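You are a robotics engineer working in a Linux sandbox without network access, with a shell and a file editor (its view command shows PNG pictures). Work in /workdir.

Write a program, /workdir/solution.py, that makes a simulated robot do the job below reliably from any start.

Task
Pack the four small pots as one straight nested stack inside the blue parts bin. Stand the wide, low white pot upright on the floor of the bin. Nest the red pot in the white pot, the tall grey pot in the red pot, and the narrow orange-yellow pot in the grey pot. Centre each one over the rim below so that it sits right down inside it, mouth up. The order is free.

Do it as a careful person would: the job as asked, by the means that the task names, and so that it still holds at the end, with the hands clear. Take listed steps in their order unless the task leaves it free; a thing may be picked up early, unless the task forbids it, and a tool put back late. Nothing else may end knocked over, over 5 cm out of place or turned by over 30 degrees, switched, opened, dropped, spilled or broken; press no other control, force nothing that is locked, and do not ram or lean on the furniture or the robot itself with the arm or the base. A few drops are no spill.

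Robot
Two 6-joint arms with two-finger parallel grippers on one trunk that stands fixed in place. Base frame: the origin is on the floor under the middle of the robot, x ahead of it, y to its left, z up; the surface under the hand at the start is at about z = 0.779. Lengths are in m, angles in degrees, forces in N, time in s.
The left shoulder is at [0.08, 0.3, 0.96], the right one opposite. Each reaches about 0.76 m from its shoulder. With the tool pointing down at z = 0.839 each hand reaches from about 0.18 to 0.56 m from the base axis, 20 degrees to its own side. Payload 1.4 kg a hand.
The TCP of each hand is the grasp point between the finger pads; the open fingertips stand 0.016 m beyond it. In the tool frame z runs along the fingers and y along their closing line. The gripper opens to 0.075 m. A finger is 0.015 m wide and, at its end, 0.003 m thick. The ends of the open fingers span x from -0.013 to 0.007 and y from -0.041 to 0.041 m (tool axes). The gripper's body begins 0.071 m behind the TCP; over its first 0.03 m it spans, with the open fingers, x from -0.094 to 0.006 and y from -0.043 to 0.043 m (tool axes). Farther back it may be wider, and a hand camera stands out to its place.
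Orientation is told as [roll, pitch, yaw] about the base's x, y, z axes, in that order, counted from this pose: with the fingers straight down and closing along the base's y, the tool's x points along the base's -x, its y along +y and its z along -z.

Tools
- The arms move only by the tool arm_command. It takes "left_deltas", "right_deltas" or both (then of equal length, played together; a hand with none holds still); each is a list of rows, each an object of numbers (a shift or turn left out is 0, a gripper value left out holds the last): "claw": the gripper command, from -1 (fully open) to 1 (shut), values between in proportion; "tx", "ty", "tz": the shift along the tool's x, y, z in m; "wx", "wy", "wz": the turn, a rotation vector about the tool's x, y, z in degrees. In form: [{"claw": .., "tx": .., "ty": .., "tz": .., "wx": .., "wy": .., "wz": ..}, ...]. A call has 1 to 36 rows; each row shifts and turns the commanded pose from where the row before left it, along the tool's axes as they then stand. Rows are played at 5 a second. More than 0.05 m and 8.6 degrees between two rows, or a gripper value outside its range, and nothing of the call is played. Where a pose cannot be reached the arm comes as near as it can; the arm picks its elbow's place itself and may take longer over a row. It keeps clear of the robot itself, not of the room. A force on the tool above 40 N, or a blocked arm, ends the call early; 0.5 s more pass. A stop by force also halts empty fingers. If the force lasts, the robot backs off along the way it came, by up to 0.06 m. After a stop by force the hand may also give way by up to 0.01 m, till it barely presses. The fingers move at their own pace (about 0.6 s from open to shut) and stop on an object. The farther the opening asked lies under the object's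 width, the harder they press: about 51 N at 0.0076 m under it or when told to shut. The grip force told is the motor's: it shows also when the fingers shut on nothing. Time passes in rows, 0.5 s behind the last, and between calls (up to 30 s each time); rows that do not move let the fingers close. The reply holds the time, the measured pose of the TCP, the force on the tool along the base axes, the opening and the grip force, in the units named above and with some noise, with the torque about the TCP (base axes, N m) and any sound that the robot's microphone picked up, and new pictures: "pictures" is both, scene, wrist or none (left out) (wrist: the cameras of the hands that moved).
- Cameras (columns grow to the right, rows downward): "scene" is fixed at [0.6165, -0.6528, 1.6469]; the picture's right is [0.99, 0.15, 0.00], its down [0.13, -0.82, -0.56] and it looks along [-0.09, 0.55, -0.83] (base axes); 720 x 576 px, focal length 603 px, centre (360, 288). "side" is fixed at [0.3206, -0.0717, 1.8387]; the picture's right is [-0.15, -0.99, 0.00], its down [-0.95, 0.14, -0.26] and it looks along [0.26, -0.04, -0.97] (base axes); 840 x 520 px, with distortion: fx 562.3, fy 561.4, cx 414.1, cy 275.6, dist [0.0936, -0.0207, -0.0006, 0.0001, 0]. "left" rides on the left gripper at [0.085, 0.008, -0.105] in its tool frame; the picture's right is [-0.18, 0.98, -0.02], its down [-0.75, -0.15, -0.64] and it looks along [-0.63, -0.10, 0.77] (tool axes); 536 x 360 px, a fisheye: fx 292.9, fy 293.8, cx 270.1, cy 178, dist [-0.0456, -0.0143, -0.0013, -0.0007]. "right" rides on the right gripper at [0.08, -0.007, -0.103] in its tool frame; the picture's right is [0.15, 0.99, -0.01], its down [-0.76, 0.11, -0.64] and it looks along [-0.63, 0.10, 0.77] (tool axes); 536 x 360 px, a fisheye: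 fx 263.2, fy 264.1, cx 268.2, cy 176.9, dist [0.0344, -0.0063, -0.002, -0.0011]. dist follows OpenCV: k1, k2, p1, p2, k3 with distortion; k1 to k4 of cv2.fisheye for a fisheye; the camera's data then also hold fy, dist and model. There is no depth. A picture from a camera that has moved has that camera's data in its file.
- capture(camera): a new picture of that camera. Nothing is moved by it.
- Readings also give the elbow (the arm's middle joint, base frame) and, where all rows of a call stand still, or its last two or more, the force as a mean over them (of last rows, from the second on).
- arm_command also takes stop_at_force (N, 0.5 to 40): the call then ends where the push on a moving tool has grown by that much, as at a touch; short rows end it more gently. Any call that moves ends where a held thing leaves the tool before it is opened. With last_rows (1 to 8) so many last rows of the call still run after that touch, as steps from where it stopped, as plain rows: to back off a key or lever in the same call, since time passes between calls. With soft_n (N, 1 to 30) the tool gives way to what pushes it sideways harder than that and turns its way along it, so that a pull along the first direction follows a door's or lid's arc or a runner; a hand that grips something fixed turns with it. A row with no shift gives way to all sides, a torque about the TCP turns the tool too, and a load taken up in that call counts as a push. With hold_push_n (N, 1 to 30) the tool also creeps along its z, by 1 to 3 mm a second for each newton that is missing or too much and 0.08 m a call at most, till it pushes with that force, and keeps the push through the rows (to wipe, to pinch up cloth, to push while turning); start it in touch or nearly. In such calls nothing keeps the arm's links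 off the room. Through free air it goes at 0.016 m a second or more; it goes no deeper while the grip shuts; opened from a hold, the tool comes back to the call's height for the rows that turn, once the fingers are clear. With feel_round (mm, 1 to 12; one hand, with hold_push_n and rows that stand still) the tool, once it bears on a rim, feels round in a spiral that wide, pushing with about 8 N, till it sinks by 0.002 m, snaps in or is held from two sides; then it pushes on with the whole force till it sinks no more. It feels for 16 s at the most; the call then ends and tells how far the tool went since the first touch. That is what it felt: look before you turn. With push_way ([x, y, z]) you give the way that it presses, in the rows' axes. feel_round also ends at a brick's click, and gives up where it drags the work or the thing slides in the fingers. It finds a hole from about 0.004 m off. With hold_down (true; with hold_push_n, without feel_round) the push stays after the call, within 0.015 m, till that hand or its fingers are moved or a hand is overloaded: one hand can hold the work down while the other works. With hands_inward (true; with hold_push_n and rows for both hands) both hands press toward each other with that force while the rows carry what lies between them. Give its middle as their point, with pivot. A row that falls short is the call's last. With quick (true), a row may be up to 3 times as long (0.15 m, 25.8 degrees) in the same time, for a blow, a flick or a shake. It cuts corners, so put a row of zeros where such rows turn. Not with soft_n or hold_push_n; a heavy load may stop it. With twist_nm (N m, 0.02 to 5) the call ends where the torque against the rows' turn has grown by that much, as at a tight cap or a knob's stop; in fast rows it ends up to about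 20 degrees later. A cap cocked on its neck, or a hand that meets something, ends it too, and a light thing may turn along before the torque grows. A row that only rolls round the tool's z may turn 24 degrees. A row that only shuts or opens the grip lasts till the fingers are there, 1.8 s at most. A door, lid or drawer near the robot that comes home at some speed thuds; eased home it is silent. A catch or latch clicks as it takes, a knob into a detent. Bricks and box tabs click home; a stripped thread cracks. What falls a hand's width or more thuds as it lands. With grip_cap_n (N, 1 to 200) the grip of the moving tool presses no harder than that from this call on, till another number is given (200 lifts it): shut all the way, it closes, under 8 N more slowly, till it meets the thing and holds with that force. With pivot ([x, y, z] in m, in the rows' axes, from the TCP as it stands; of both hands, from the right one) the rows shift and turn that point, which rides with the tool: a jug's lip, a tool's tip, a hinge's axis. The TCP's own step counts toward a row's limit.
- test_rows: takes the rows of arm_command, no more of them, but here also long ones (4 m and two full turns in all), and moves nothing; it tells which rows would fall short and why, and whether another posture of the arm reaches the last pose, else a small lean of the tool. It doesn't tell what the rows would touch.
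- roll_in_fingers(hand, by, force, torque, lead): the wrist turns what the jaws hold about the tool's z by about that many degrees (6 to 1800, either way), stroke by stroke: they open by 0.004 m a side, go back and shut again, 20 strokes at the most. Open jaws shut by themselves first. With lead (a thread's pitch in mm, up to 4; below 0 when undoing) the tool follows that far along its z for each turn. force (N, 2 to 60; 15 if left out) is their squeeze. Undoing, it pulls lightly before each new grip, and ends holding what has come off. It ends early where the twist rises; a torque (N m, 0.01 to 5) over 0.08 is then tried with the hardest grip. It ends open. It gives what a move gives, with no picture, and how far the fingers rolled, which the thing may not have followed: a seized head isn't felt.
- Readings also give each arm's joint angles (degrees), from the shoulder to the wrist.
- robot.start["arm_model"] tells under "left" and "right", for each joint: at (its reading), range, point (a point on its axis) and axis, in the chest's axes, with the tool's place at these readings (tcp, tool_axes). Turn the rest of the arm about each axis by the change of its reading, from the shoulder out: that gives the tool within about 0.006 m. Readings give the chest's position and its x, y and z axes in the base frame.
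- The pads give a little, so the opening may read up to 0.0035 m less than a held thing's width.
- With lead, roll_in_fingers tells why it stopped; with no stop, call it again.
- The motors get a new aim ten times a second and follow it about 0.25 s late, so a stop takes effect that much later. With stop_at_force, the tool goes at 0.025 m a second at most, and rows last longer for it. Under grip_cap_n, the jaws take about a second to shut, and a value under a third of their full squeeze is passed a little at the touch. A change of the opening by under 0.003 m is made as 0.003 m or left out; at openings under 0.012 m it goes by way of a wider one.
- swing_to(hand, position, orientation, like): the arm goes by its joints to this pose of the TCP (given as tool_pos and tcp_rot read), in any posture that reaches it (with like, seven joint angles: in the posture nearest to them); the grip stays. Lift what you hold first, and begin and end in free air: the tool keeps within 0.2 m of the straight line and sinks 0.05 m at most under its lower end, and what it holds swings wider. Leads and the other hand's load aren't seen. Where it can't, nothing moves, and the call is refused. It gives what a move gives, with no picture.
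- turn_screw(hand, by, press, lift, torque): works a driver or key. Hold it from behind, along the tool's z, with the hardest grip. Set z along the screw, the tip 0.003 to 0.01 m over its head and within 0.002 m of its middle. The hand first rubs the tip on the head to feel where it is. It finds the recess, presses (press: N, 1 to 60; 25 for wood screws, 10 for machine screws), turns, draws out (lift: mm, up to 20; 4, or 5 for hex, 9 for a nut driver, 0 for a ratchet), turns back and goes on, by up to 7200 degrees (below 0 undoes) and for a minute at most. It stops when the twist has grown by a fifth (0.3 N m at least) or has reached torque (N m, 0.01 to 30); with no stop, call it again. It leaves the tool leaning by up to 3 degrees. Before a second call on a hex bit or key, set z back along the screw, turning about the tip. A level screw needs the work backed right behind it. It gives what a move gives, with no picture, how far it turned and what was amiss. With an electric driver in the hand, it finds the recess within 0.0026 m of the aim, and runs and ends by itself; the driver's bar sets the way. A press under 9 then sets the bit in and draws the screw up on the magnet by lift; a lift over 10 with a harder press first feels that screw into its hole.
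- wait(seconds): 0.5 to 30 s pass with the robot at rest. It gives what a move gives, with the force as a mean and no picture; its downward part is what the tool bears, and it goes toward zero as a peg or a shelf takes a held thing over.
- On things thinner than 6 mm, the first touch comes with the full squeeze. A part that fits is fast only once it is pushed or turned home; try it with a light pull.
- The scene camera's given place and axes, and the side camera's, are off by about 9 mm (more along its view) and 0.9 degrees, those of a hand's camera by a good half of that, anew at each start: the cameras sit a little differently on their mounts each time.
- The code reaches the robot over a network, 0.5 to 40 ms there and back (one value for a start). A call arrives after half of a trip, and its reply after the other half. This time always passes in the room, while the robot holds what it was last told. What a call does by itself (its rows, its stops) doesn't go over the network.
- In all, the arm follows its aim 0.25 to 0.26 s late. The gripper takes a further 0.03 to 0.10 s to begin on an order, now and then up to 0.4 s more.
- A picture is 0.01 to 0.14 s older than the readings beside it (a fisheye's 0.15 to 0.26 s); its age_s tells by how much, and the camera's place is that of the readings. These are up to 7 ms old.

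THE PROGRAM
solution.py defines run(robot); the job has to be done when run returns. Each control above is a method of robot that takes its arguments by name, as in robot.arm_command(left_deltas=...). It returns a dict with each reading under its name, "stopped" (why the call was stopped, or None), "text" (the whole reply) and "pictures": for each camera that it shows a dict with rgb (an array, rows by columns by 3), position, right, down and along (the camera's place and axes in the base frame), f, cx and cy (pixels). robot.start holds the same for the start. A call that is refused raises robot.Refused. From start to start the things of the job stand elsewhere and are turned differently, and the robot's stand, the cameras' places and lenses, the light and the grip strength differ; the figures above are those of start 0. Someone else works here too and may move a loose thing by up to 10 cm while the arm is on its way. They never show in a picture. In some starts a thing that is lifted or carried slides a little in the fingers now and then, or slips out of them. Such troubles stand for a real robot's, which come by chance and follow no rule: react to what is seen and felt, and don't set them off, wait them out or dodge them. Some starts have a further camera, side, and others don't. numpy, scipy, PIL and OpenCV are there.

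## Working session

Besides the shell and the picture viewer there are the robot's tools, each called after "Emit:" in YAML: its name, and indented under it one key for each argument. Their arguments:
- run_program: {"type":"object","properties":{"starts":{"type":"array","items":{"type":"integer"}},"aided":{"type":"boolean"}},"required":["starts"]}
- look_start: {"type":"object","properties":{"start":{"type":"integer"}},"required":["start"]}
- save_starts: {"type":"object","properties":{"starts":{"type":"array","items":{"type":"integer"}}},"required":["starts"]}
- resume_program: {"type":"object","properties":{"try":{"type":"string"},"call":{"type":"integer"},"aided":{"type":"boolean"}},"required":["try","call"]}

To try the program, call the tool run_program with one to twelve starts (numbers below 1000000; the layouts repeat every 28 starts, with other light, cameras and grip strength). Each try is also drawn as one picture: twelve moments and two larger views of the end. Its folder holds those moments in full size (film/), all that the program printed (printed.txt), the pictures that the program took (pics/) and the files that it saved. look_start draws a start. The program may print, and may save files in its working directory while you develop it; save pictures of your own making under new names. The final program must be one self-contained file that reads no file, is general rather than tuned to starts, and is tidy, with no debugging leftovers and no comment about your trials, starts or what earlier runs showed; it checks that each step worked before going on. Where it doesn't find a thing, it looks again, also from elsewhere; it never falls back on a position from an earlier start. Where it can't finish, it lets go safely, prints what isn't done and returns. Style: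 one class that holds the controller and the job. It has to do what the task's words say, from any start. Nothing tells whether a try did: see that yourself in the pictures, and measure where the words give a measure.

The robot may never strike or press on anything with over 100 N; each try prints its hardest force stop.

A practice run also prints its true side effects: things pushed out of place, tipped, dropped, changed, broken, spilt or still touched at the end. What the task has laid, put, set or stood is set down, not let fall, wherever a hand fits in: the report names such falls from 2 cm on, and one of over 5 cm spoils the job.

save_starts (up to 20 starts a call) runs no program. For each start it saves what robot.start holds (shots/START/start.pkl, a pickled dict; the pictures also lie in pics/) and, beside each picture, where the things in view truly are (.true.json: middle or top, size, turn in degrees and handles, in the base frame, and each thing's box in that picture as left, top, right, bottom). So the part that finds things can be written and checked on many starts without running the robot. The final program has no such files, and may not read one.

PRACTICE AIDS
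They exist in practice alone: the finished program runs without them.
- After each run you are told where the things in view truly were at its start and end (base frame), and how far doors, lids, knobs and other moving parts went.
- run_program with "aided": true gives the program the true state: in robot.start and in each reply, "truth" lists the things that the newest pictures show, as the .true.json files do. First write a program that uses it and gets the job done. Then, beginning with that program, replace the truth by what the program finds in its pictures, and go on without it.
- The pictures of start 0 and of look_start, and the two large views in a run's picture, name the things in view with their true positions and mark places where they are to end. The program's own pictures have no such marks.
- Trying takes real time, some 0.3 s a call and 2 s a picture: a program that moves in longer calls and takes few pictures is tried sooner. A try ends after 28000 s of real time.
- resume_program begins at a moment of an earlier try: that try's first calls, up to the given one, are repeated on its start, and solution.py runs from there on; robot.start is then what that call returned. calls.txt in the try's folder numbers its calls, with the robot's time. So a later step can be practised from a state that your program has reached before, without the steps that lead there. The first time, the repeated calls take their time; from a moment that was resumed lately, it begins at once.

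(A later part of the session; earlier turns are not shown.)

```bash
cd /workdir && cat src/c_core.py src/d_see.py
```

```text
class PotPacker:
    """The controller and the job."""

    def __init__(self, robot):
        self.robot = robot
        self.reading = {}
        self.fixed = [name for name in robot.start["pictures"] if name not in HANDS]
        self.slots, self.mean, self.cov = {}, np.zeros(0), np.zeros((0, 0))
        self.things, self.arms, self.ground = {}, {}, np.zeros((0, 3))
        self.stack, self.spot, self.snags = [], np.zeros(3), []
        self.fallen, self.nested, self.drags = set(), 0, 0
        self.edge = self.move = None
        self.believe("bench", [0.015], [0.779])
        for camera in self.fixed:
            self.believe(camera, 3 * [0.009] + 3 * [0.7 * DEG])
        for name in ("bin", *POTS):
            self.believe((name, "scale"), [0.04 if name == "bin" else 0.008], [1.0])
        for hand in HANDS:
            chest = np.array(robot.start["chest position"])
            axis = robot.start["arm_model"][hand]["point"][0]
            arm = self.arms[hand] = SimpleNamespace(base=chest + [axis[0], axis[1], 0], q=None, lag=JOINT_LAG, trim=0)
            self.believe((hand, "mount"), 3 * [0.005] + 3 * [0.3 * DEG])
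            self.believe((hand, "joints"), np.array([1, 1.2, 2, 2, 2, 3, 1, 1, 1]) * DEG)
            self.believe((hand, "play"), PLAY)
            self.read_arm(hand, robot.start)
            arm.aim = arm.goal = arm.q
            seen = make_view(hand, robot.start["pictures"][hand])
            arm.mount = np.linalg.inv(chain(arm.base, arm.q)[2]) @ seen.pose
            # The joints' errors turn the tool by degrees but shift it by millimetres only.
            postures = np.array([[0, 27, 93, 60, 0, 0], [0, 45, 60, 30, 0, 0]]) * DEG
            _, jacobian = self.sensitivity(lambda: np.ravel([self.tool(hand, q)[:3, 3] for q in postures]))
            self.cov = self.cov - self.gain(jacobian, 0.008 ** 2 * np.eye(6)) @ jacobian @ self.cov

    # ------------------------------------------------------------ the estimate

    def believe(self, key, spread, mean=0.0):
        """Start, or start afresh, one block of the estimate."""
        if key not in self.slots:
            self.slots[key] = len(self.mean) + np.arange(len(spread))
            self.mean, self.cov = (np.pad(a, (0, len(spread))) for a in (self.mean, self.cov))
        slot = self.slots[key]
        self.mean[slot] = mean
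        self.cov[slot] = self.cov[:, slot] = 0
        self.cov[slot, slot] = np.square(spread)

    def loosen(self, key, spread):
        slot = self.slots[key]
        self.cov[slot, slot] += np.square(spread)

    def value(self, key):
        return self.mean[self.slots[key]]

    def bench(self):
        return self.value("bench")[0]

    def scale(self, name):
        return self.value((name, "scale"))[0]

    def joint_error(self, hand, q):
        """True minus read joint angles: an offset each, and the sag of the pitch joints."""
        error = self.value((hand, "joints"))
        lever = np.sin(np.cumsum(q[..., 1:4], -1) - [0, ELBOW_STRAIGHT, 0])
        sag = np.zeros_like(q)
        sag[..., 1:4] = error[6:] * (lever @ np.array([[0.6, 0, 0], [0.35, 0.8, 0], [0.1, 0.25, 1]]))
        return error[:6] + sag

    def tool(self, hand, q=None):
        """The true pose of the tool at these joint readings."""
        arm = self.arms[hand]
        q = arm.q if q is None else q
        return nudged(chain(arm.base, q + self.joint_error(hand, q))[2], self.value((hand, "play")))

    def eye(self, view):
        """The true pose of the camera that took a view, while the arms have not moved since."""
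        if view.name in HANDS:
            return self.tool(view.name) @ nudged(self.arms[view.name].mount, self.value((view.name, "mount")))
        return nudged(view.pose, self.value(view.name))

    def carrier(self, holder):
        """Pose of what bears a thing: a hand, another thing, or else the bench."""
        if holder in HANDS:
            return self.tool(holder)
        return self.pose(holder) if holder else frame(self.bench() * UP)

    def pose(self, name):
        """Pose of a thing: the middle of its foot, with z toward its mouth."""
        thing = self.things[name]
        return self.carrier(thing.holder) @ nudged(thing.origin, self.value(name))

    def locate(self, name, pose, spread, holder=None):
        """Take a thing to be about there."""
        self.things[name] = SimpleNamespace(holder=holder, origin=np.linalg.inv(self.carrier(holder)) @ pose)
        self.believe(name, spread)

    def sensitivity(self, function):
        """The function's value, and its Jacobian by the estimate."""
        value = function()
        jacobian = np.zeros((len(value), len(self.mean)))
        for i in np.flatnonzero(np.diag(self.cov) > 0):
            self.mean[i] += 1e-6
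            jacobian[:, i] = (function() - value) / 1e-6
            self.mean[i] -= 1e-6
        return value, jacobian

    def gain(self, jacobian, noise):
        spread = jacobian @ self.cov
        return np.linalg.solve(spread @ jacobian.T + noise, spread).T

    def unsettle(self, name, shift, tilt=0.0):
        """Allow for a thing having slid: on its support, or about the fingers that hold it."""
        thing, slot = self.things[name], self.slots[name]
        if thing.holder in HANDS:
            spins = tilt * thing.origin[:3, :2].T
            modes = np.vstack([shift * np.eye(6)[:3], np.c_[np.cross(spins, thing.origin[:3, 3]), spins]])
            self.cov[np.ix_(slot, slot)] += modes.T @ modes
        else:
            self.loosen(name, [shift, shift, 0, 0, 0, 8 * shift * (name == "bin" or thing.origin[2, 2] < 0.5)])

    def mouth(self, name):
        return self.pose(name)[:3] @ [0, 0, POTS[name][2] * self.scale(name), 1]

    # ------------------------------------------------------------ seeing

    def view(self, camera, picture):
        """A view in which the camera's own hand is masked out."""
        view = make_view(camera, picture)
        if camera in HANDS:
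            eye = nudged(self.arms[camera].mount, self.value((camera, "mount")))
            finger = FINGER_SOLID + [0, self.reading[camera + "_width"] / 2, 0]
            pieces = [finger[:5], finger[[0, 4, 5, 6, 7, 8, 9]]]
            mask = np.zeros(view.valid.shape, np.uint8)
            for solid in pieces + [piece * MIRROR for piece in pieces] + [PALM_SOLID]:
                at = project(view, eye, (solid[:, None] + solid).reshape(-1, 3) / 2)
                cv2.fillConvexPoly(mask, cv2.convexHull(np.round(at).astype(np.int32)), 1)
            view.valid *= 1 - cv2.dilate(mask, np.ones((7, 7)))
        return view

    def calibrate_mount(self, hand, picture):
        """Find the hand camera's true place on its bracket from the fingers' outline."""
        view, key = make_view(hand, picture), (hand, "mount")
        points, tangents = finger_outline(self.reading[hand + "_width"])
        mount = self.arms[hand].mount
        normals = project_edges(view, mount, points, tangents)[1]
        shifts = grid(*3 * [np.arange(-0.021, 0.0211, 0.0015)])
        at, shade = project(view, mount, points - shifts[:, None]), np.log(view.image.mean(2) + 20)
        step = np.clip(sample(shade, at - 3 * normals) - sample(shade, at + 3 * normals), -0.6, 0.6)
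        prior = self.mean.copy()
        self.mean[self.slots[key][:3]] = shifts[step.mean(1).argmax()]

        def relative():
            return np.linalg.inv(nudged(mount, self.value(key)))[:3].ravel()

        chain_rule = self.sensitivity(relative)[1]
        for reach in (5, 4, 3, 2, 2):
            cov = self.fit_edges(view, relative(), chain_rule, prior, points, tangents, 2.0, reach)
        self.cov = cov

    def fit_edges(self, view, relative, chain_rule, prior, points, tangents, weights, reach, slack=0.0):
        """One step of the iterated filter; moves the mean and returns the covariance."""
        rot, place = np.hsplit(relative.reshape(3, 4), [3])
        seen = points @ rot.T + place.T
        at, normals = project_edges(view, np.eye(4), seen, tangents @ rot.T)
        offsets, distinct = nearest_edges(view, at, normals, reach)
        slope = np.stack([((pixels(view, seen + 1e-5 * e) - at) * normals).sum(1) for e in np.eye(3)], 1)
        jacobian = (1e5 * slope[:, :, None] * np.c_[points, np.ones(len(at))][:, None]).reshape(-1, 12)
        jacobian = jacobian @ chain_rule
        trust = weights * distinct / (1 + (offsets / (0.3 * reach + 0.4)) ** 2) + 1e-6
        # All edges of a fit share the errors of the picture and of the thing's shape.
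        shared = np.c_[0.3 * normals, 0.5 * np.sign(((at - at.mean(0)) * normals).sum(1)), slack * 1e5 * slope]
        gain = self.gain(jacobian, np.diag(0.6 ** 2 / trust) + shared @ shared.T)
        self.mean = prior + gain @ (offsets + jacobian @ (self.mean - prior))
        cov = self.cov - gain @ jacobian @ self.cov
        return (cov + cov.T) / 2

    def in_sight(self, view, points, own=None):
        """Which points of the room neither a thing nor an arm hides from the camera."""
        eye = self.eye(view)[:3, 3]
        clear = np.ones(len(points), bool)
        for name in self.things:
            if name != own:
                local = apply(np.linalg.inv(self.pose(name)), np.vstack([points, eye])) / self.scale(name)
                faces = ConvexHull(corners_of(name)).equations
                clear &= ~blocked(local[:-1], local[-1], faces, faces[:, 2] < 0.3)
        for hand in HANDS:
            if hand != view.name:
                rays = points - eye
                for centre, radius in zip(*self.arm_balls(hand)):
                    part = np.clip(rays @ (centre - eye) / (rays * rays).sum(1), 0, 1)
                    clear &= np.linalg.norm(eye + part[:, None] * rays - centre, axis=1) > radius
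        return clear

    def outline(self, view, name):
        """The edges of a thing that nothing hides, in its own axes, and their share of all."""
        eye, pose, scale = self.eye(view), self.pose(name), self.scale(name)
        local = apply(np.linalg.inv(pose), eye[None, :3, 3])[0] / scale
        pixel = np.linalg.norm(local - 0.05 * UP) / view.focal[0]
        points, tangents, lengths, outer = (
            bin_outline(local, 6 * pixel) if name == "bin" else pot_outline(name, local, 30))
        weights = np.minimum(lengths / (4 * pixel), 1.5)
        where = apply(pose, scale * points)
        aside = 2.5 * pixel * unit(np.cross(where - eye[:3, 3], tangents @ pose[:3, :3].T))
        keep = self.in_sight(view, np.vstack([where + aside, where - aside]), name).reshape(2, -1).all(0)
        keep &= weights > 0
        return SimpleNamespace(points=points[keep], tangents=tangents[keep], weights=weights[keep],
                               outer=outer[keep], whole=weights.sum())

    def support(self, view, name, points, tangents, outer, middle):
        """How well the picture bears out each edge point (camera axes), and whether it shows it."""
        at, normals = project_edges(view, np.eye(4), points, tangents)
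        outward = 2.5 * normals * np.sign(((at - pixels(view, middle)) * normals).sum(-1, keepdims=True))
        merit = edge_support(view, at, normals)
        if name in COLOURED:
            inside, outside = sample(view.colour[name], at - outward), sample(view.colour[name], at + outward)
            merit *= np.minimum(0.3 + 2 * (inside + outside), 1)
            merit = np.where(outer, 0.4 * merit + 0.7 * (inside - outside) - 0.1, 0.6 * merit)
        else:
            merit = merit - sample(sum(view.colour.values()), at - outward) * outer * np.maximum(merit, 0)
        return merit, sample(view.valid, at)

    def judge(self, view, name, edges, shifts):
        """The summed support for a thing's edges, and how much of them shows, at each shift (camera axes)."""
        pose, scale = np.linalg.inv(self.eye(view)) @ self.pose(name), self.scale(name)
        points = apply(pose, scale * np.vstack([edges.points, corners_of(name).mean(0)])) + shifts[:, None]
        merit, shown = self.support(view, name, points[:, :-1], edges.tangents @ pose[:3, :3].T,
                                    edges.outer, points[:, -1:])
        return (merit * shown) @ edges.weights, shown @ edges.weights

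    def register(self, view, name):
        """Fit a thing where it is expected.  True: seen; False: not there; None: cannot tell."""
        def relative():
            pose = np.linalg.inv(self.eye(view)) @ self.pose(name)
            return (pose[:3] * np.r_[3 * [self.scale(name)], 1]).ravel()

        middle, still = np.r_[corners_of(name).mean(0), 1], np.zeros((1, 3))
        edges = self.outline(view, name)
        if len(edges.points) < 8 or self.judge(view, name, edges, still)[1][0] < max(8, 0.2 * edges.whole):
            return None
        value, chain_rule = self.sensitivity(relative)
        centre, moves = value.reshape(3, 4) @ middle, middle @ chain_rule.reshape(3, 4, -1)
        spread = moves @ self.cov @ moves.T + 1e-8 * np.eye(3)
        right = unit(np.cross([0, 1, 0], centre))
        axes = np.array([right, np.cross(unit(centre), right), unit(centre)])
        distance = np.linalg.norm(centre)
        step = distance / view.focal[0] * np.array([1.5, 1.5, distance / 0.04]) * ((2, 2, 0.8) if name == "bin" else 1)
        counts = np.minimum(3.5 * np.sqrt(np.diag(axes @ spread @ axes.T)) / step + 1, (20, 20, 5)).astype(int)
        shifts = grid(*(np.arange(-n, n + 1) for n in counts)) * step @ axes
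        surprise = (shifts @ np.linalg.inv(spread) * shifts).sum(1)
        shifts, surprise = shifts[surprise < 25], surprise[surprise < 25]
        merit, shown = self.judge(view, name, edges, shifts)
        best = shifts[np.argmax((merit - 0.15 * shown) / edges.weights.sum() - 0.006 * surprise)]
        prior = self.mean
        self.mean = prior + self.cov @ moves.T @ np.linalg.solve(spread, best)
        for reach in (10, 7, 5, 3, 2, 2) if name == "bin" else (5, 4, 3, 2, 2):
            edges = self.outline(view, name)
            if len(edges.points) < 8:
                self.mean = prior
                return None
            value = relative()
            shown = sample(view.valid, pixels(view, apply(value.reshape(3, 4), edges.points)))
            cov = self.fit_edges(view, value, chain_rule, prior, edges.points, edges.tangents,
                                 edges.weights * shown, reach, 0.002 * (name == "bin"))
        (merit,), (shown,) = self.judge(view, name, edges, still)
        self.note("fit", view.name, name, round(merit / (shown + 1e-6), 2), round(shown), round(shown / edges.whole, 2))  # DEV
        if shown > 6 and merit > 0.33 * shown + 1:
            self.cov = cov
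            return True
        self.mean = prior
        return False if shown > 0.5 * edges.whole else None

    def evidence(self, views, name, feet, axis):
        """For each view, how much it speaks for a pot with its foot at each of these places."""
        found = np.zeros((len(views), len(feet)))
        for row, view in zip(found, views):
            eye = self.eye(view)
            middles = (feet + POTS[name][2] / 2 * axis - eye[:3, 3]) @ eye[:3, :3]
            likely = cv2.dilate(view.colour[name] if name in COLOURED else view.valid, np.ones((35, 35)))
            chosen = np.flatnonzero(sample(likely, pixels(view, middles)) > 0.5)
            for part in np.array_split(chosen, len(chosen) // 4000 + 1) if len(chosen) else ():
                points, tangents, lengths, outer = pot_outline(name, eye[:3, 3] - feet[part], 10, axis)
                merit, shown = self.support(view, name, (points + feet[part, None] - eye[:3, 3]) @ eye[:3, :3],
                                            tangents @ eye[:3, :3], outer, middles[part, None])
                row[part] = (merit * shown * lengths).sum(1) / lengths.sum(1)
        return found

    def find_pot(self, views, name):
        """Search the bench for a pot, also on its side if it may have fallen; returns a pose and its merit."""
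        rim, foot, height = POTS[name]
        steps = np.arange(-0.65, 0.65, 0.004)
        spots = grid(steps, steps, [0]) + self.pose("bin")[:3, 3]
        free = np.min([np.linalg.norm(spots - arm.base, axis=1) for arm in self.arms.values()], 0) < 0.95
        for other in set(self.things) - {name, "bin"}:
            free &= np.linalg.norm((spots - self.pose(other)[:3, 3])[:, :2], axis=1) > 0.055
        postures, best = [frame()], (None, 0.0)
        if name in self.fallen:
            free &= np.abs(apply(np.linalg.inv(self.edge), spots)[:, 0] - STRIP / 2) < STRIP / 2 + 0.03
            lying = frame(foot * UP, about(1, np.arctan2(height, rim - foot)))
            postures += list(frame(rot=about(2, np.arange(0, 360, 12) * DEG)) @ lying)
        for posture in postures:
            found = np.zeros((len(views), len(spots)))
            found[:, free] = self.evidence(views, name, spots[free] + posture[:3, 3], posture[:3, 2])
            found = ndimage.maximum_filter(found.reshape(-1, len(steps), len(steps)), (1, 3, 3))
            total = ndimage.gaussian_filter(np.maximum(found - 0.15, 0).sum(0), 0.7).ravel()
            if total.max() > best[1]:
                best = (shifted(posture, spots[total.argmax()]), total.max())
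                self.note("find", name, best[0][:3, 2:].T.ravel(), total.max(), total[np.linalg.norm(spots - spots[total.argmax()], axis=1) > 0.04].max())  # DEV
        return best

    def find_bin(self, views):
        """Search for the bin by its colour, then by its outline at each turn; returns a pose and its merit."""
        spots = np.c_[grid(np.arange(0, 1.1, 0.01), np.arange(-1, 1, 0.01)), np.full(22000, self.bench())]
        blue = sum(sample(view.colour["bin"], project(view, self.eye(view), spots + 0.06 * UP)) for view in views)
        near = spots[ndimage.gaussian_filter(blue.reshape(110, 200), 6, mode="constant").argmax()]
        places = near + grid(*2 * [np.arange(-0.07, 0.071, 0.005)], [0])
        best = (None, 0.0)
        for rot in about(2, np.arange(0, 360, 5) * DEG):
            total = 0
            for view in views:
                eye = self.eye(view)
                points, tangents, _, outer = bin_outline((eye[:3, 3] - near) @ rot, 0.015)
                middles = (places[:, None] + 0.05 * UP - eye[:3, 3]) @ eye[:3, :3]
                merit, shown = self.support(view, "bin", middles + (points - 0.05 * UP) @ rot.T @ eye[:3, :3],
                                            tangents @ rot.T @ eye[:3, :3], outer, middles)
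                total = total + ndimage.grey_dilation((merit * shown).mean(1).reshape(29, 29), 3).ravel()
            if total.max() > best[1]:
                best = (frame(places[total.argmax()], rot), total.max())
        return best

    def find_edge(self, views):
        """Put axes on the bench's edge between the robot and the things, with x pointing inward."""
        standing = np.vstack([apply(self.pose(name), corners_of(name)) for name in self.things])
        middle = np.r_[standing[:, :2].mean(0), self.bench()]
        if self.edge is None:
            rots = about(2, np.arange(-85, 85, 0.5) * DEG)
            offsets = (rots[..., 0] @ standing.T).min(1)[:, None] - np.arange(-0.03, 0.2, 0.003)
        else:
            rots = self.edge[:3, :3] @ about(2, np.arange(-3, 3.1, 0.5) * DEG)
            foot = self.edge[:3] @ (np.linalg.solve(self.edge, [*middle, 1]) * [0, 1, 0, 1])
            offsets = (rots[..., 0] @ foot)[:, None] + np.arange(-0.03, 0.031, 0.003)
        total = np.zeros(offsets.shape)
        for row, rot, offset in zip(total, rots, offsets):
            inward, along, _ = rot.T
            feet = middle + np.outer(offset - middle @ inward, inward)
            points = feet[:, None] + np.outer(np.linspace(-0.4, 0.4, 80), along)
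            for view in views:
                at, normals = project_edges(view, self.eye(view), points, along)
                merit = (edge_support(view, at, normals) * sample(view.valid, at)).mean(1)
                row += (ndimage.grey_dilation(merit, 3) + merit) * (offset > 0.05)
        best = np.unravel_index(total.argmax(), total.shape)
        self.edge = frame(offsets[best] * rots[best[0], :, 0], rots[best[0]])
        self.ground = np.vstack([self.ground, apply(np.linalg.inv(self.edge), standing)])
        self.note("edge", total.max(), np.arctan2(self.edge[1, 0], self.edge[0, 0]) / DEG, np.linalg.norm(self.edge[:3, 3]), "deepest", self.ground[:, 0].max())  # DEV
```

```bash
cd /workdir && cat src/e_move.py src/f_plan.py src/z_dev.py; cat exp/harness.py
```

```text
    # ------------------------------------------------------------ moving

    def read_arm(self, hand, reply):
        """Take the joint angles from a reply; a move loosens what is known of the play."""
        self.reading.update(reply)
        arm, sign = self.arms[hand], -1 if hand == "left" else 1
        angles = np.delete(self.reading[hand + "_joint angles"], 2) - [0, 0, 0, 0, 90, 0]
        q = angles * [sign, 1, 1, 1, sign, sign] * DEG
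        rot = Rotation.from_euler("xyz", self.reading[hand + "_tcp_rot"], degrees=True).as_matrix()
        points, axes, pose = chain(arm.base, q)
        weight = np.array([1, 1, 1, 0.15, 0.15, 0.15])
        jacobian = (np.c_[np.cross(axes, pose[:3, 3] - points), axes] * weight).T
        miss = weight * difference(frame(self.reading[hand + "_tool_pos"], rot * [-1, 1, -1]), pose)
        q = q + np.linalg.solve(jacobian.T @ jacobian + 0.005 * np.eye(6), jacobian.T @ miss)
        moved = 0 if arm.q is None else np.abs(q - arm.q).max() / DEG
        if moved > 0.12:
            kept, slot = 0.93 * np.exp(-moved / 60), self.slots[hand, "play"]
            self.mean[slot] *= kept
            self.cov[slot] *= kept
            self.cov[:, slot] *= kept
            self.loosen((hand, "play"), PLAY * np.sqrt(1 - kept ** 2))
        arm.q = q

    def balls(self, hand, width=None):
        """Balls that cover a hand and what it holds, in tool axes."""
        balls = [hand_balls(hand, self.reading[hand + "_width"] if width is None else width)]
        for name, thing in self.things.items():
            if thing.holder == hand and width is None:
                balls.append(np.c_[apply(nudged(thing.origin, self.value(name)), corners_of(name)), np.zeros(40)])
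        return np.vstack(balls)

    def arm_balls(self, hand):
        """Centres and radii of balls that cover an arm where it stands."""
        arm, balls = self.arms[hand], self.balls(hand, self.reading[hand + "_width"])
        links = polyline(chain(arm.base, arm.q)[0][1:4], (6, 6))[0]
        return np.vstack([links, apply(self.tool(hand), balls[:, :3])]), np.r_[12 * [0.038], balls[:, 3] + 0.004]

    def joints(self, hand, pose, least_bend=10 * DEG):
        """Joint readings that truly put the tool at these poses, and the reach that is left."""
        q, spare = joints_for(self.arms[hand].base, nudged(pose, -self.value((hand, "play"))), least_bend)
        return q - self.joint_error(hand, q - self.joint_error(hand, q)), spare

    def command(self, hand, rows):
        """Play rows on one arm and take in the readings; a stop is a setback."""
        arm = self.arms[hand]
        for first in range(0, len(rows), 36):
            reply = self.robot.arm_command(**{hand + "_deltas": rows[first:first + 36]})
            self.read_arm(hand, reply)
            if reply["stopped"]:
                arm.aim = arm.q
                raise RuntimeError(reply["stopped"])
            if "out of reach" in reply["text"]:
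                # The commanded pose is now unknown: set it to where the arm has come to rest.
                self.read_arm(hand, self.robot.wait(seconds=0.5))
                arm.aim = arm.q
                position, orientation, like = (
                    list(self.reading[hand + key]) for key in ("_tool_pos", "_tcp_rot", "_joint angles"))
                self.read_arm(hand, self.robot.swing_to(hand=hand, position=position, orientation=orientation, like=like))
                raise RuntimeError(f"the {hand} hand fell short")

    def follow(self, hand, path, width=None):
        """Go through these joint readings, aiming ahead of each joint by its lag and a trim from the last misses."""
        arm = self.arms[hand]
        path = np.vstack([arm.q, np.clip(path, *JOINT_RANGE)])
        lead, aims = arm.aim - arm.q, [arm.aim]
        for q, step in zip(path[1:], np.diff(path, axis=0)):
            moving = np.clip(step / (0.2 * DEG), -1, 1)
            arm.trim *= np.exp(-np.abs(step).max() / (25 * DEG))
            lead = lead + moving * arm.lag + np.abs(moving) * (arm.trim - lead)
            aims.append(q + lead)
        rows = rows_through(arm.base, np.array(aims))
        if width is not None:
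            rows[0]["claw"] = 1 - 2 * width / OPEN
        arm.goal = path[-1]
        self.command(hand, rows + [{"tx": 0.0}])
        self.moved(hand, path, np.array(aims))  # DEV
        miss = np.clip(arm.goal - arm.q, -DEG, DEG)
        arm.aim, arm.trim = aims[-1], np.clip(arm.trim + 0.4 * miss, -0.9 * DEG, 0.9 * DEG)
        arm.lag = np.clip(arm.lag + 0.07 * moving * miss, 0.3 * JOINT_LAG, 1.7 * JOINT_LAG)

    def within_reach(self, hand, pose):
        """The pose, with the tool swung up a little about its tip where the arm is otherwise too short."""
        axis = unit(np.cross(pose[:3, 3] - self.arms[hand].base, UP))
        poses = np.array([nudged(pose, np.r_[0, 0, 0, angle * axis]) for angle in np.arange(15) * DEG])
        return poses[np.minimum(self.joints(hand, poses)[1], 0.008).argmax()]

    def glide(self, hand, goal, step=0.012):
        """Go straight to a pose."""
        self.follow(hand, self.joints(hand, between(self.tool(hand), goal, step))[0])

    def settle(self, hand, goal, tolerance, point=(0, 0, 0)):
        """Bring this point of the tool to its place in a pose, sinking in short steps; returns what is left."""
        misses = []
        while True:
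            miss = (goal - self.tool(hand))[:3] @ [*point, 1]
            self.note("settle", miss * 1000)  # DEV
            misses.append(np.linalg.norm(miss))
            stalled = len(misses) > 2 and misses[-1] > max(0.004, misses[-2] - 0.2 * min(misses[-2], 0.025))
            if np.linalg.norm(miss / tolerance) < 1 or stalled or len(misses) > 5 + misses[0] / 0.025:
                return miss
            self.glide(hand, shifted(goal, max(0, -miss[2] - 0.027) * UP))

    def travel(self, hand, goal, width=None):
        """Go to a pose on a track that skirts the shoulder, as high as the things under it demand."""
        start = self.tool(hand)
        track = np.concatenate([start[None], between(start, self.within_reach(hand, goal), 0.025)])
        outward = (track[:, :3, 3] - self.arms[hand].base) * [1, 1, 0]
        radius = np.linalg.norm(outward, axis=1, keepdims=True)
        track = shifted(track, unit(outward) * np.maximum(min(radius[0], radius[-1], 0.3) - radius, 0))
        poses = shifted(track[:, None], np.outer(np.arange(0, 0.2, 0.01), UP))
        q = np.clip(self.joints(hand, poses, 20 * DEG)[0], *JOINT_RANGE)
        balls = self.balls(hand) if width is None else np.vstack([self.balls(hand), self.balls(hand, width)])
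        tight = self.clearance(self.tool(hand, q), balls, self.obstacles(hand)) < 0.02
        levels = (tight[:, :-1] * np.arange(1, tight.shape[1])).max(1)
        levels = ndimage.maximum_filter1d(levels, 3)
        levels = np.minimum(np.maximum.accumulate(levels), np.maximum.accumulate(levels[::-1])[::-1])
        path = np.vstack([q[0, 2:levels[0]:2], q[np.arange(len(q)), levels], q[-1, :levels[-1]:2][::-1]])
        self.follow(hand, path[int(levels[0] == 0):], width)

    def fold(self, hand, toward, posture=FOLDED):
        """Draw an arm back or raise it, with its camera facing a place."""
        arm = self.arms[hand]
        way = toward - arm.base
        goal = np.r_[np.arctan2(way[1], way[0]), posture[1:]]
        if self.edge is None or self.from_cabinet(self.tool(hand, goal), self.balls(hand)) < 0.05:
            goal[1:] = FOLDED[1:]
        if min(np.abs(arm.q - known)[1:].max() for known in (FOLDED, LOOKOUT)) > 10 * DEG:
            self.travel(hand, self.tool(hand, np.r_[arm.q[0], FOLDED[1:]]))
        if np.abs(arm.q - goal).max() > 5 * DEG:
            self.follow(hand, [goal], OPEN)

    def grip(self, hand, width):
        self.command(hand, [{"claw": 1 - 2 * width / OPEN}, {"tx": 0.0}])
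        return self.reading[hand + "_width"]

    # ------------------------------------------------------------ planning

    def obstacles(self, hand, without=()):
        """A search tree over the things at rest and the other arm, with the room around and under it."""
        centres, radii = self.arm_balls(HANDS[hand == "left"])
        shells = centres[:, None] + (radii[:, None, None] + 0.02) * unit(grid(*3 * [(-1, 0, 1)]))
        clouds = [shells.reshape(-1, 3) - depth * UP for depth in np.arange(0, 0.2, 0.04)]
        clouds += [apply(self.pose(name), self.scale(name) * surface_of(name))
                   for name, thing in self.things.items() if thing.holder not in HANDS and name not in without]
        return cKDTree(np.vstack(clouds))

    def clearance(self, poses, balls, obstacles):
        centres = apply(poses, balls[:, :3])
        gaps = np.minimum(obstacles.query(centres, distance_upper_bound=0.065)[0], centres[..., 2] - self.bench() + 0.008)
        return (gaps - balls[:, 3]).min(-1)

    def from_cabinet(self, poses, balls):
        """Distance from the cabinet, which is taken to reach as far right as the things allow."""
        centres = apply(np.linalg.inv(self.edge) @ poses, balls[:, :3])
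        corner = self.ground[self.ground[:, 0] > STRIP + 0.012, 1].max(initial=-np.inf) + 0.03
        return (np.maximum(STRIP - centres[..., 0], corner - centres[..., 1]) - balls[:, 3]).min(-1)

    def stances(self, hand, holds, pots, lift, without):
        """The cost of each pose of a pot, each hold (tool pose and opening) and each heading.

        The hand has to come down by the lift; the things named in `without` are no obstacles.
        """
        obstacles = self.obstacles(hand, without)
        costs = np.zeros((len(pots), len(holds), len(HEADINGS)))
        for cost, (hold, width) in zip(np.swapaxes(costs, 0, 1), holds):
            poses = pots[:, None] @ frame(rot=about(2, HEADINGS)) @ hold
            for height in (0, lift):
                q, spare = self.joints(hand, shifted(poses, height * UP))
                margin = np.minimum(q - JOINT_RANGE[0], JOINT_RANGE[1] - q).min(-1)
                np.maximum(cost, 0.02 / np.maximum(spare + 0.002, 0.002) + steeply((0.003 - spare) / 0.001)
                           + steeply((8 * DEG - margin) / (2 * DEG)) + 0.3 * (q[..., 4:] ** 2).sum(-1), out=cost)
            near = cost < HOPELESS
            if near.any():
                poses, balls = poses[near], hand_balls(hand, width)
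                gap = self.clearance(poses, balls, obstacles)
                cost[near] += (steeply((0.012 - gap) / 0.004) + steeply((0.004 - gap) / 0.0008)
                               + steeply((0.018 - self.from_cabinet(poses, balls)) / 0.007))
                for snag in self.snags:
                    apart = (poses - snag)[:, :3] @ [0, 0, -0.12, 1] / [0.025, 0.025, 0.08]
                    cost[near] += 6 * np.exp(-(apart ** 2).sum(1))
        return costs

    def final_stances(self, hand, name, grasps, spots):
        """The costs of setting a pot into a stack, by finish (as far as worth a look), spot, grasp and heading."""
        below, floor = BELOW[name]
        stack = list(POTS)[:list(POTS).index(name) + 1]
        rest = self.bench() + sum(BELOW[pot][1] for pot in stack)
        entry = rest + (0.03 if below == "bin" else POTS[below][2] - floor + 0.007)
        costs = []
        for cost, lean, drop in finishes_of(name):
            if costs and cost > np.min(costs):
                break
            level = max(rest, entry + 0.007 - POTS[name][2]) + drop
            pots = frame(np.c_[spots[:, :2], np.full(len(spots), level)])
            holds = [(leaning(name, grasp.side, lean) @ grasp.leave, grasp.free) for grasp in grasps]
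            costs.append(cost + self.stances(hand, holds, pots, 0.008 if lean else entry - level, stack))
        return np.array(costs)

    def pick_stances(self, hand, name, grasps):
        """The costs of taking a pot where it is."""
        without = self.stack if name in self.stack else [name]
        costs = self.stances(hand, [(g.take, g.wide) for g in grasps], self.pose(name)[None], 0.02, without)
        return costs[0] + [[grasp.cost] for grasp in grasps]

    def choose_spot(self):
        """The place on the bin's floor, in its axes, to which all four pots are brought most easily."""
        room = self.scale("bin") * np.array(BIN[:2]) - POTS["white"][0] - 0.016
        local = grid(np.linspace(-1, 1, 3), np.linspace(-1, 1, 7), [0])
        spots = apply(self.pose("bin"), local * [*room, 0])
        total = 0.7 * (local ** 4).sum(1)
        for name in POTS:
            grasps = grasps_of(name)
            picks = np.array([self.pick_stances(hand, name, grasps).min(-1) for hand in HANDS])
            finals = np.array([self.final_stances(hand, name, grasps, spots).min((0, -1)) for hand in HANDS])
            total += np.minimum((picks[:, None] + finals).min((0, 2)), picks.min() + 2 * REGRASP + finals.min((0, 2)))
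        self.note("spot", local[total.argmin()], total.min())  # DEV
        return local[total.argmin()] * [*room, 0]

    def free_spots(self, name):
        """Places on the bench where a pot can be set down on its way, with a cost for each."""
        along = np.arange(self.ground[:, 1].min() + 0.04, self.ground[:, 1].max() - 0.04, 0.025)
        spots = apply(self.edge, grid(np.arange(0.09, STRIP - 0.06, 0.025), along, [self.bench()]))
        gaps = self.obstacles("left", [name]).query(spots + 0.04 * UP)[0] - POTS[name][0]
        costs = steeply((0.03 - gaps) / 0.008)
        free = costs <= max(6, costs.min())
        return spots[free], costs[free]

    def plan(self, name):
        """The next transfer of a pot toward the stack: straight there, or to a place for a new grasp."""
        grasps, spots = grasps_of(name), self.rest(name)[None]
        takes = np.array([self.pick_stances(hand, name, grasps) for hand in HANDS])
        leaves = np.array([self.final_stances(hand, name, grasps, spots).min(0) for hand in HANDS])
        picks, finals = takes.min(-1)[:, None], leaves.min(-1)
        totals = picks + finals
        if totals.min() > picks.min() + finals.min() + REGRASP:
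            stops, costs = self.free_spots(name)
            holds = [(g.leave, min(g.wide, g.free + 0.01)) for g in grasps]
            visits = np.array([self.stances(hand, holds, frame(stops), 0.02, [name]) for hand in HANDS])
            onward = (visits.min(-1) + [grasp.cost for grasp in grasps]
                      + np.minimum(finals, finals.min() + 3 * REGRASP)).min((0, 2))
            totals = np.hstack([totals, picks + visits.min(-1) + (REGRASP + costs + onward)[:, None]])
            leaves, spots = np.hstack([leaves, visits]), np.vstack([spots, stops])
        h, s, g = np.unravel_index(totals.argmin(), totals.shape)
        self.note("plan", name, HANDS[h], "final" if s == 0 else spots[s], "tilt", "%.0f%s" % (np.arccos(-grasps[g].take[2, 2]) / DEG, "tip" * grasps[g].tips), "side", grasps[g].side, "tipx %.0f" % (apply(grasps[g].take, FINGER_OUTLINE)[2, 0] * 1e3), "gcost %.1f pick %.1f total %.1f direct %.1f" % (grasps[g].cost, picks[h, 0, g], totals.min(), totals[:, 0].min()))  # DEV
        if totals.min() > HOPELESS:
            raise RuntimeError(f"no hand can bring the {name} pot to the stack")
        return SimpleNamespace(name=name, hand=HANDS[h], grasp=grasps[g], spot=spots[s], final=s == 0, lean=0, drop=0,
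                               take=HEADINGS[takes[h, g].argmin()], leave=HEADINGS[leaves[h, s, g].argmin()])

    def plan_drag(self, name):
        """How to hook a pot that is too far away for a safe grasp; None if there is no need or no way."""
        pick = min(self.pick_stances(hand, name, grasps_of(name)).min() for hand in HANDS)
        grasps = [near_wall_grasp(name, side, lean, OPEN, (lean / (38 * DEG)) ** 4)
                  for side in (1, -1) for lean in np.arange(33, 70, 3) * DEG]
        takes = np.array([self.pick_stances(hand, name, grasps) for hand in HANDS])
        h, g, k = np.unravel_index(takes.argmin(), takes.shape)
        self.note("plan", name, HANDS[h], "DRAG?", "pick %.1f hook %.1f" % (pick, takes.min()))  # DEV
        if takes.min() > HOPELESS or pick < STRAINED * (1 + self.drags / 4):
            return None
        return SimpleNamespace(name=name, hand=HANDS[h], grasp=grasps[g], take=HEADINGS[k])

    def plan_turn(self, name):
        """How to take a pot that has stuck in the stack, and leave it turned by 20 degrees."""
        bare = max(self.mouth(name)[2] - self.mouth(BELOW[name][0])[2] - 0.002, 0.003)
        grasps = [grasp for grasp in grasps_of(name, bare) if not grasp.tips]
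        takes = np.array([self.pick_stances(hand, name, grasps) for hand in HANDS])
        totals = takes + np.roll(takes, -5, -1)
        h, g, k = np.unravel_index(totals.argmin(), totals.shape)
        self.note("plan", name, HANDS[h], "TURN", "tilt", round(np.arccos(-grasps[g].take[2, 2]) / DEG), "bare %.4f total %.1f" % (bare, totals.min()))  # DEV
        return SimpleNamespace(name=name, hand=HANDS[h], grasp=grasps[g], final=True, lean=0, drop=0,
                               take=HEADINGS[k], leave=HEADINGS[k] + HEADINGS[5])

    def note(self, *words):  # DEV
        with open("log.txt", "a") as f, np.printoptions(precision=4, suppress=True, linewidth=200): print(self.reading["clock"], *words, file=f)  # DEV
    def checked(self, *a): pass  # DEV
    def tell(self, *a): pass  # DEV
    def moved(self, *a): pass  # DEV


# ================================================================ dev harness
import pickle, traceback, copy, time
NAMES={'oil pot':'white','spare pot':'red','brush jar':'grey','resin pot':'orange','tote':'tote','parts bin':'bin'}
class Recorder:
    def __init__(s, robot):
        s._r=robot; s.start=dict(robot.start); s.Refused=robot.Refused; s.log=[]; s.T={}; s._t('start',{},robot.start); s.snaps=[]; s.moves=[]; s.pics=0
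        if NOSIDE: s.start['pictures']={k:v for k,v in s.start['pictures'].items() if k!='side'}
    def _t(s,n,k,r):
        for o in r.get('truth') or []: s.T[NAMES.get(o['name'],o['name'])]=o
        r=dict(r); r['pictures']={c:{a:b for a,b in p.items() if a!='rgb'} for c,p in (r.get('pictures') or {}).items()}; s.log.append((n,k,r))
    def __getattr__(s,n):
        def f(**k):
            r=getattr(s._r,n)(**k); s._t(n,k,r); s.pics+=n=='capture'
            if r.get('heard'): s.p.note('HEARD',r['heard'])
            return r
        return f
class Dev(PotPacker):
    def note(s,*w):
        with open("log.txt","a") as f, np.printoptions(precision=1 if w[0] in('settle',) else 3,suppress=True,linewidth=250): print('#%d'%(len(s.robot.log)-1),*w,file=f)
    def look(s,*c):
        s.robot.snaps.append((len(s.robot.log),c,copy.deepcopy({k:v for k,v in s.__dict__.items() if k not in('robot','reading')}),{k:v for k,v in s.reading.items() if k!='pictures'},copy.deepcopy(s.robot.T)))
        s.note('LOOK',len(s.robot.snaps)-1,c,traceback.extract_stack()[-2].name,traceback.extract_stack()[-3].name); return super().look(*c)
    def moved(s,h,path,aims): s.robot.moves.append((len(s.robot.log)-1,h,path,aims,s.arms[h].q.copy(),[f.name for f in traceback.extract_stack()[-6:-2]]))
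    def centre(s,n): return s.pose(n)[:3]@[0,0,(POTS[n][2] if n in POTS else BIN[2])/2*s.scale(n),1]
    def checked(s,n,views,verdicts):
        o=s.robot.T.get(n); v=' '.join(a.name[:2]+{True:'+',False:'X',None:'.'}[b] for a,b in zip(views,verdicts))
        if o: s.note('  chk',n,v,'err',((s.centre(n)-o['centre'])*1e3).round(1),'tilt %.1f/%s'%(np.arccos(min(1,s.pose(n)[2,2]))/DEG,o['tilt']))
        else: s.note('  chk',n,v,s.centre(n))
    def tell(s,m,tag):
        n,b,T=m.name,BELOW[m.name][0],s.robot.T; R=s.reading; h=m.hand
        H=lambda k:(POTS[k][2] if k in POTS else BIN[2])/2*UP
        true=['true',((np.array(T[n]['centre'])-H(n)-T[b]['centre']+H(b))*1e3).round(),'tilt',T[n]['tilt'],T[b]['tilt'],'rel',(T[n]['yaw']-T[b]['yaw']+18)%36-18,b,T[b]['centre']] if n in T and b in T else []
        s.note('TELL',tag,n,'est',((s.centre(n)-H(n)-s.centre(b)+H(b))*1e3).round(1) if n in s.things and b in s.things else None,*true,'F',R[h+'_wrist_force'],'w',R[h+'_width'],'q',(s.arms[h].q/DEG).round())
def run(robot):
    r=Recorder(robot); t=time.process_time()
    try: r.p=Dev(r); r.p.run()
    except Exception: print(traceback.format_exc())
    r.p.note('END cpu %.0f pics %d clock %.0f'%(time.process_time()-t,r.pics,r.p.reading['clock']))
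    pickle.dump(r.moves,open('moves.pkl','wb')); pickle.dump((r.log,r.snaps),open('log.pkl','wb'))
```

```bash
cd /workdir && ls runs | tail -20; grep -n "LOOK.*trouble enter" -A12 runs/018_start4/log.txt | grep -v settle | head -150
```

```text
017_start4
018_start16
018_start24
018_start25
018_start26
018_start4
018_start56
018_start57
018_start58
018_start59
018_start61
018_start63
019_start0
019_start16
019_start21
019_start24
019_start26
019_start27
019_start4
019_start52
259:#100 LOOK 17 ('right', 'scene', 'side', 'left') trouble enter
260-#104 fit right bin 0.46 122 0.42
261-#104 fit scene bin 0.64 96 0.59
262-#104 fit side bin 0.85 92 0.87
263-#104 fit left bin 0.94 90 0.87
264-#104   chk bin ri+ sc+ si+ le+ err [ 0.4 -5.6  1.3] tilt 0.0/0
265-#104 fit scene white 0.6 36 0.48
266-#104 fit side white 0.69 34 0.69
267-#104   chk white ri. sc+ si+ le. err [ 1.2 -8.8  2. ] tilt 0.0/0
268-#104 fit right red 0.55 87 0.49
269-#104 fit scene red 0.61 37 0.44
270-#104 fit side red 0.23 27 0.48
271-#104   chk red ri+ sc+ si. le. err [ 3.7 -6.2  1.2] tilt 1.1/1
--
378:#151 LOOK 25 ('right', 'scene', 'side', 'left') trouble enter
379-#155 fit right bin 0.7 91 0.3
380-#155 fit scene bin 0.63 70 0.48
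381-#155 fit side bin 0.92 88 0.84
382-#155 fit left bin 0.98 86 0.83
383-#155   chk bin ri+ sc+ si+ le+ err [ 0.4 -5.4  1.2] tilt 0.0/0
384-#155 fit scene red 0.34 43 0.52
385-#155 fit side red 0.08 37 0.68
386-#155   chk red ri. scX siX le. err [ 3.3 -5.1  3.2] tilt 0.4/0
387-#155 fit scene red 0.34 43 0.52
388-#155 fit side red 0.07 21 0.39
389-#155   chk red ri. scX si. le. err [ 3.3 -5.1  3.2] tilt 0.4/0
390-#155 fit right grey 0.68 59 0.52
--
415:#165 LOOK 27 ('right', 'scene', 'side', 'left') trouble enter
416-#169 fit right bin 0.65 89 0.3
417-#169 fit scene bin 0.61 70 0.48
418-#169 fit side bin 0.93 88 0.84
419-#169 fit left bin 0.98 86 0.83
420-#169   chk bin ri+ sc+ si+ le+ err [ 0.  -5.2  1.3] tilt 0.0/0
421-#169 fit scene red 0.35 44 0.54
422-#169 fit side red 0.07 28 0.52
423-#169   chk red ri. scX siX le. err [ 3.4 -5.8  3.3] tilt 0.4/0
424-#169 fit scene red 0.35 44 0.54
425-#169 fit side red 0.06 27 0.51
426-#169   chk red ri. scX siX le. err [ 3.4 -5.8  3.3] tilt 0.4/0
427-#169 fit right grey 0.66 58 0.52
--
466:#182 LOOK 30 ('right', 'scene', 'side', 'left') trouble enter
467-#186 fit right bin 0.65 91 0.3
468-#186 fit scene bin 0.6 72 0.49
469-#186 fit side bin 0.93 90 0.86
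470-#186 fit left bin 0.98 86 0.83
471-#186   chk bin ri+ sc+ si+ le+ err [-0.3 -5.1  1.5] tilt 0.0/0
472-#186 fit scene red 0.31 41 0.5
473-#186 fit side red 0.11 28 0.52
474-#186   chk red ri. scX siX le. err [ 3.6 -6.   3.4] tilt 0.4/0
475-#186 fit scene red 0.31 42 0.51
476-#186 fit side red 0.12 24 0.45
477-#186   chk red ri. scX si. le. err [ 3.6 -6.   3.4] tilt 0.4/0
478-#186 fit right grey 0.67 58 0.52
--
514:#198 LOOK 33 ('right', 'scene', 'side', 'left') trouble enter
515-#202 fit right bin 0.61 92 0.3
516-#202 fit scene bin 0.59 70 0.48
517-#202 fit side bin 0.93 88 0.84
518-#202 fit left bin 0.98 86 0.83
519-#202   chk bin ri+ sc+ si+ le+ err [-0.6 -5.   1.7] tilt 0.0/0
520-#202 fit scene red 0.33 44 0.53
521-#202 fit side red 0.08 29 0.54
522-#202   chk red ri. scX siX le. err [ 3.5 -6.   2.6] tilt 0.5/0
523-#202 fit scene red 0.33 44 0.53
524-#202 fit side red 0.05 21 0.38
525-#202   chk red ri. scX si. le. err [ 3.5 -6.   2.6] tilt 0.5/0
526-#202 fit right grey 0.67 59 0.53
--
552:#213 LOOK 35 ('right', 'scene', 'side', 'left') trouble enter
553-#217 fit right bin 0.64 88 0.3
554-#217 fit scene bin 0.59 86 0.53
555-#217 fit side bin 0.92 90 0.86
556-#217 fit left bin 0.98 86 0.83
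557-#217   chk bin ri+ sc+ si+ le+ err [-0.3 -5.3  1.8] tilt 0.0/0
558-#217 fit scene red 0.36 44 0.53
559-#217 fit side red 0.07 33 0.62
560-#217   chk red ri. sc+ siX le. err [ 0.4 -8.7  2.7] tilt 0.5/1
561-#217 fit right grey 0.65 58 0.52
562-#217 fit scene grey 0.95 43 0.5
563-#217 fit side grey 0.52 37 0.62
564-#217   chk grey ri+ sc+ si+ le. err [ 4.6 -6.9  4.8] tilt 0.6/1
--
703:#281 LOOK 47 ('left', 'scene', 'side', 'right') trouble enter
704-#285 fit left bin 0.71 78 0.23
705-#285 fit scene bin 0.72 123 0.76
706-#285 fit side bin 0.92 78 0.74
707-#285 fit right bin 0.9 100 0.96
708-#285   chk bin le+ sc+ si+ ri+ err [ 0.3 -6.5  0.6] tilt 0.0/0
709-#285 fit left grey 0.75 70 0.46
710-#285 fit scene grey 0.89 48 0.57
711-#285 fit side grey 0.53 21 0.36
712-#285 fit right grey 0.58 43 0.57
713-#285   chk grey le+ sc+ si+ ri+ err [ 0.9 -8.2  2.5] tilt 1.5/1
714-#285 fit left orange 0.85 58 0.44
715-#285 fit scene orange 0.61 38 0.47
```

```bash
cd /workdir && awk -F'[# ]' '$2>=285 && $2<=325' runs/018_start26/log.txt | grep -v " fit " | cut -c1-260 | head -90
```

```text
#285 settle [ 0.  0. 30.]
#286 settle [ 0.6  0.3 -1.1]
#288 LOOK 45 ('scene', 'side', 'right', 'left') inspect step
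#292   chk bin sc+ si+ ri+ le+ err [ 6.2  7.1 -0.7] tilt 0.0/0
#292 gauge orange [-2. -0.  0.] [ 68  67  67  65  66  69  76  77  84  97 108 116 124 119 106  82  66  60  54  53  51  53  61  65  71  70  68  70]
#292   chk orange sc+ si. ri+ leX err [4.1 6.7 1.3] tilt 2.1/0
#292 TELL RESULT 0.018213514643652284 orange est [ 1.5 -0.6 37.8] true [ 0.  1. 39.] tilt 0 1 rel -13.0 grey [0.567, -0.164, 0.873] F [0.8, -0.7, 0.8] w 0.0747 q [-44. -41. 130.  50.   0.  -0.]
#293 plan orange right TURN tilt 37 bare 0.0049 total 1.1
#294 LOOK 46 ('right', 'scene', 'side') approach pick
#297   chk orange ri+ sc+ si. err [3.  6.2 1. ] tilt 1.8/0
#297 settle [ -0.9   2.  -21.2]
#298 settle [0.5 0.2 3.6]
#299 settle [ 0.4  0.4 -2.4]
#300 settle [-0.6 -0.9 -0.2]
#300 LOOK 47 ('right',) approach pick
#301   chk orange ri+ err [2.5 6.8 0.9] tilt 1.7/0
#301 settle [-1.3 -0.2 -1.1]
#301 settle [ -1.8   0.4 -27.1]
#302 settle [ 0.   0.4 -1. ]
#303 TELL band orange est [ 1.7 -0.3 37.4] true [ 0. -2. 39.] tilt 5 5 rel -13.0 grey [0.573, -0.167, 0.872] F [2.7, 0.1, -0.4] w 0.0459 q [17. 34. 71. 41.  8. 11.]
#304 settle [ 0.  0. -3.]
#305 settle [ 0.4  0.1 -0.8]
#306 TELL band orange est [ 1.7 -0.3 37.4] true [ 0. -1. 20.] tilt 2 2 rel 2.0 grey [0.575, -0.163, 0.871] F [3.8, 1.5, 0.5] w 0.0459 q [17. 34. 72. 41.  9. 11.]
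#307 settle [ 0.  0. -3.]
#308 settle [ 0.8 -0.6  1.5]
#309 settle [1.5 0.6 1.2]
#310 settle [-2.1 -0.9 -3.2]
#311 settle [1.4 1.3 1.6]
#312 settle [-0.1 -0.8  0.6]
#313 TELL band orange est [ 1.7 -0.3 37.4] true [ 0. -1. 20.] tilt 2 2 rel 2.0 grey [0.575, -0.163, 0.871] F [-5.1, -2.3, -0.8] w 0.0459 q [17. 35. 72. 40.  8. 11.]
#314 settle [ 0.  0. -3.]
#315 settle [-0.   1.1  0.4]
#316 TELL band orange est [ 1.7 -0.3 37.4] true [ 0. -1. 20.] tilt 4 4 rel 3.0 grey [0.582, -0.168, 0.872] F [-0.6, -0.5, 0.1] w 0.0459 q [16. 34. 73. 39.  8. 11.]
#317 settle [ 0.  0. -3.]
#318 settle [ 0.2 -0.7 -1.2]
#319 SETBACK the fingers missed the orange pot
#320 settle [-11.7  -1.   41.2]
#321 settle [0.2 0.7 1.5]
#322 LOOK 48 ('scene', 'side', 'right', 'left') inspect step
```

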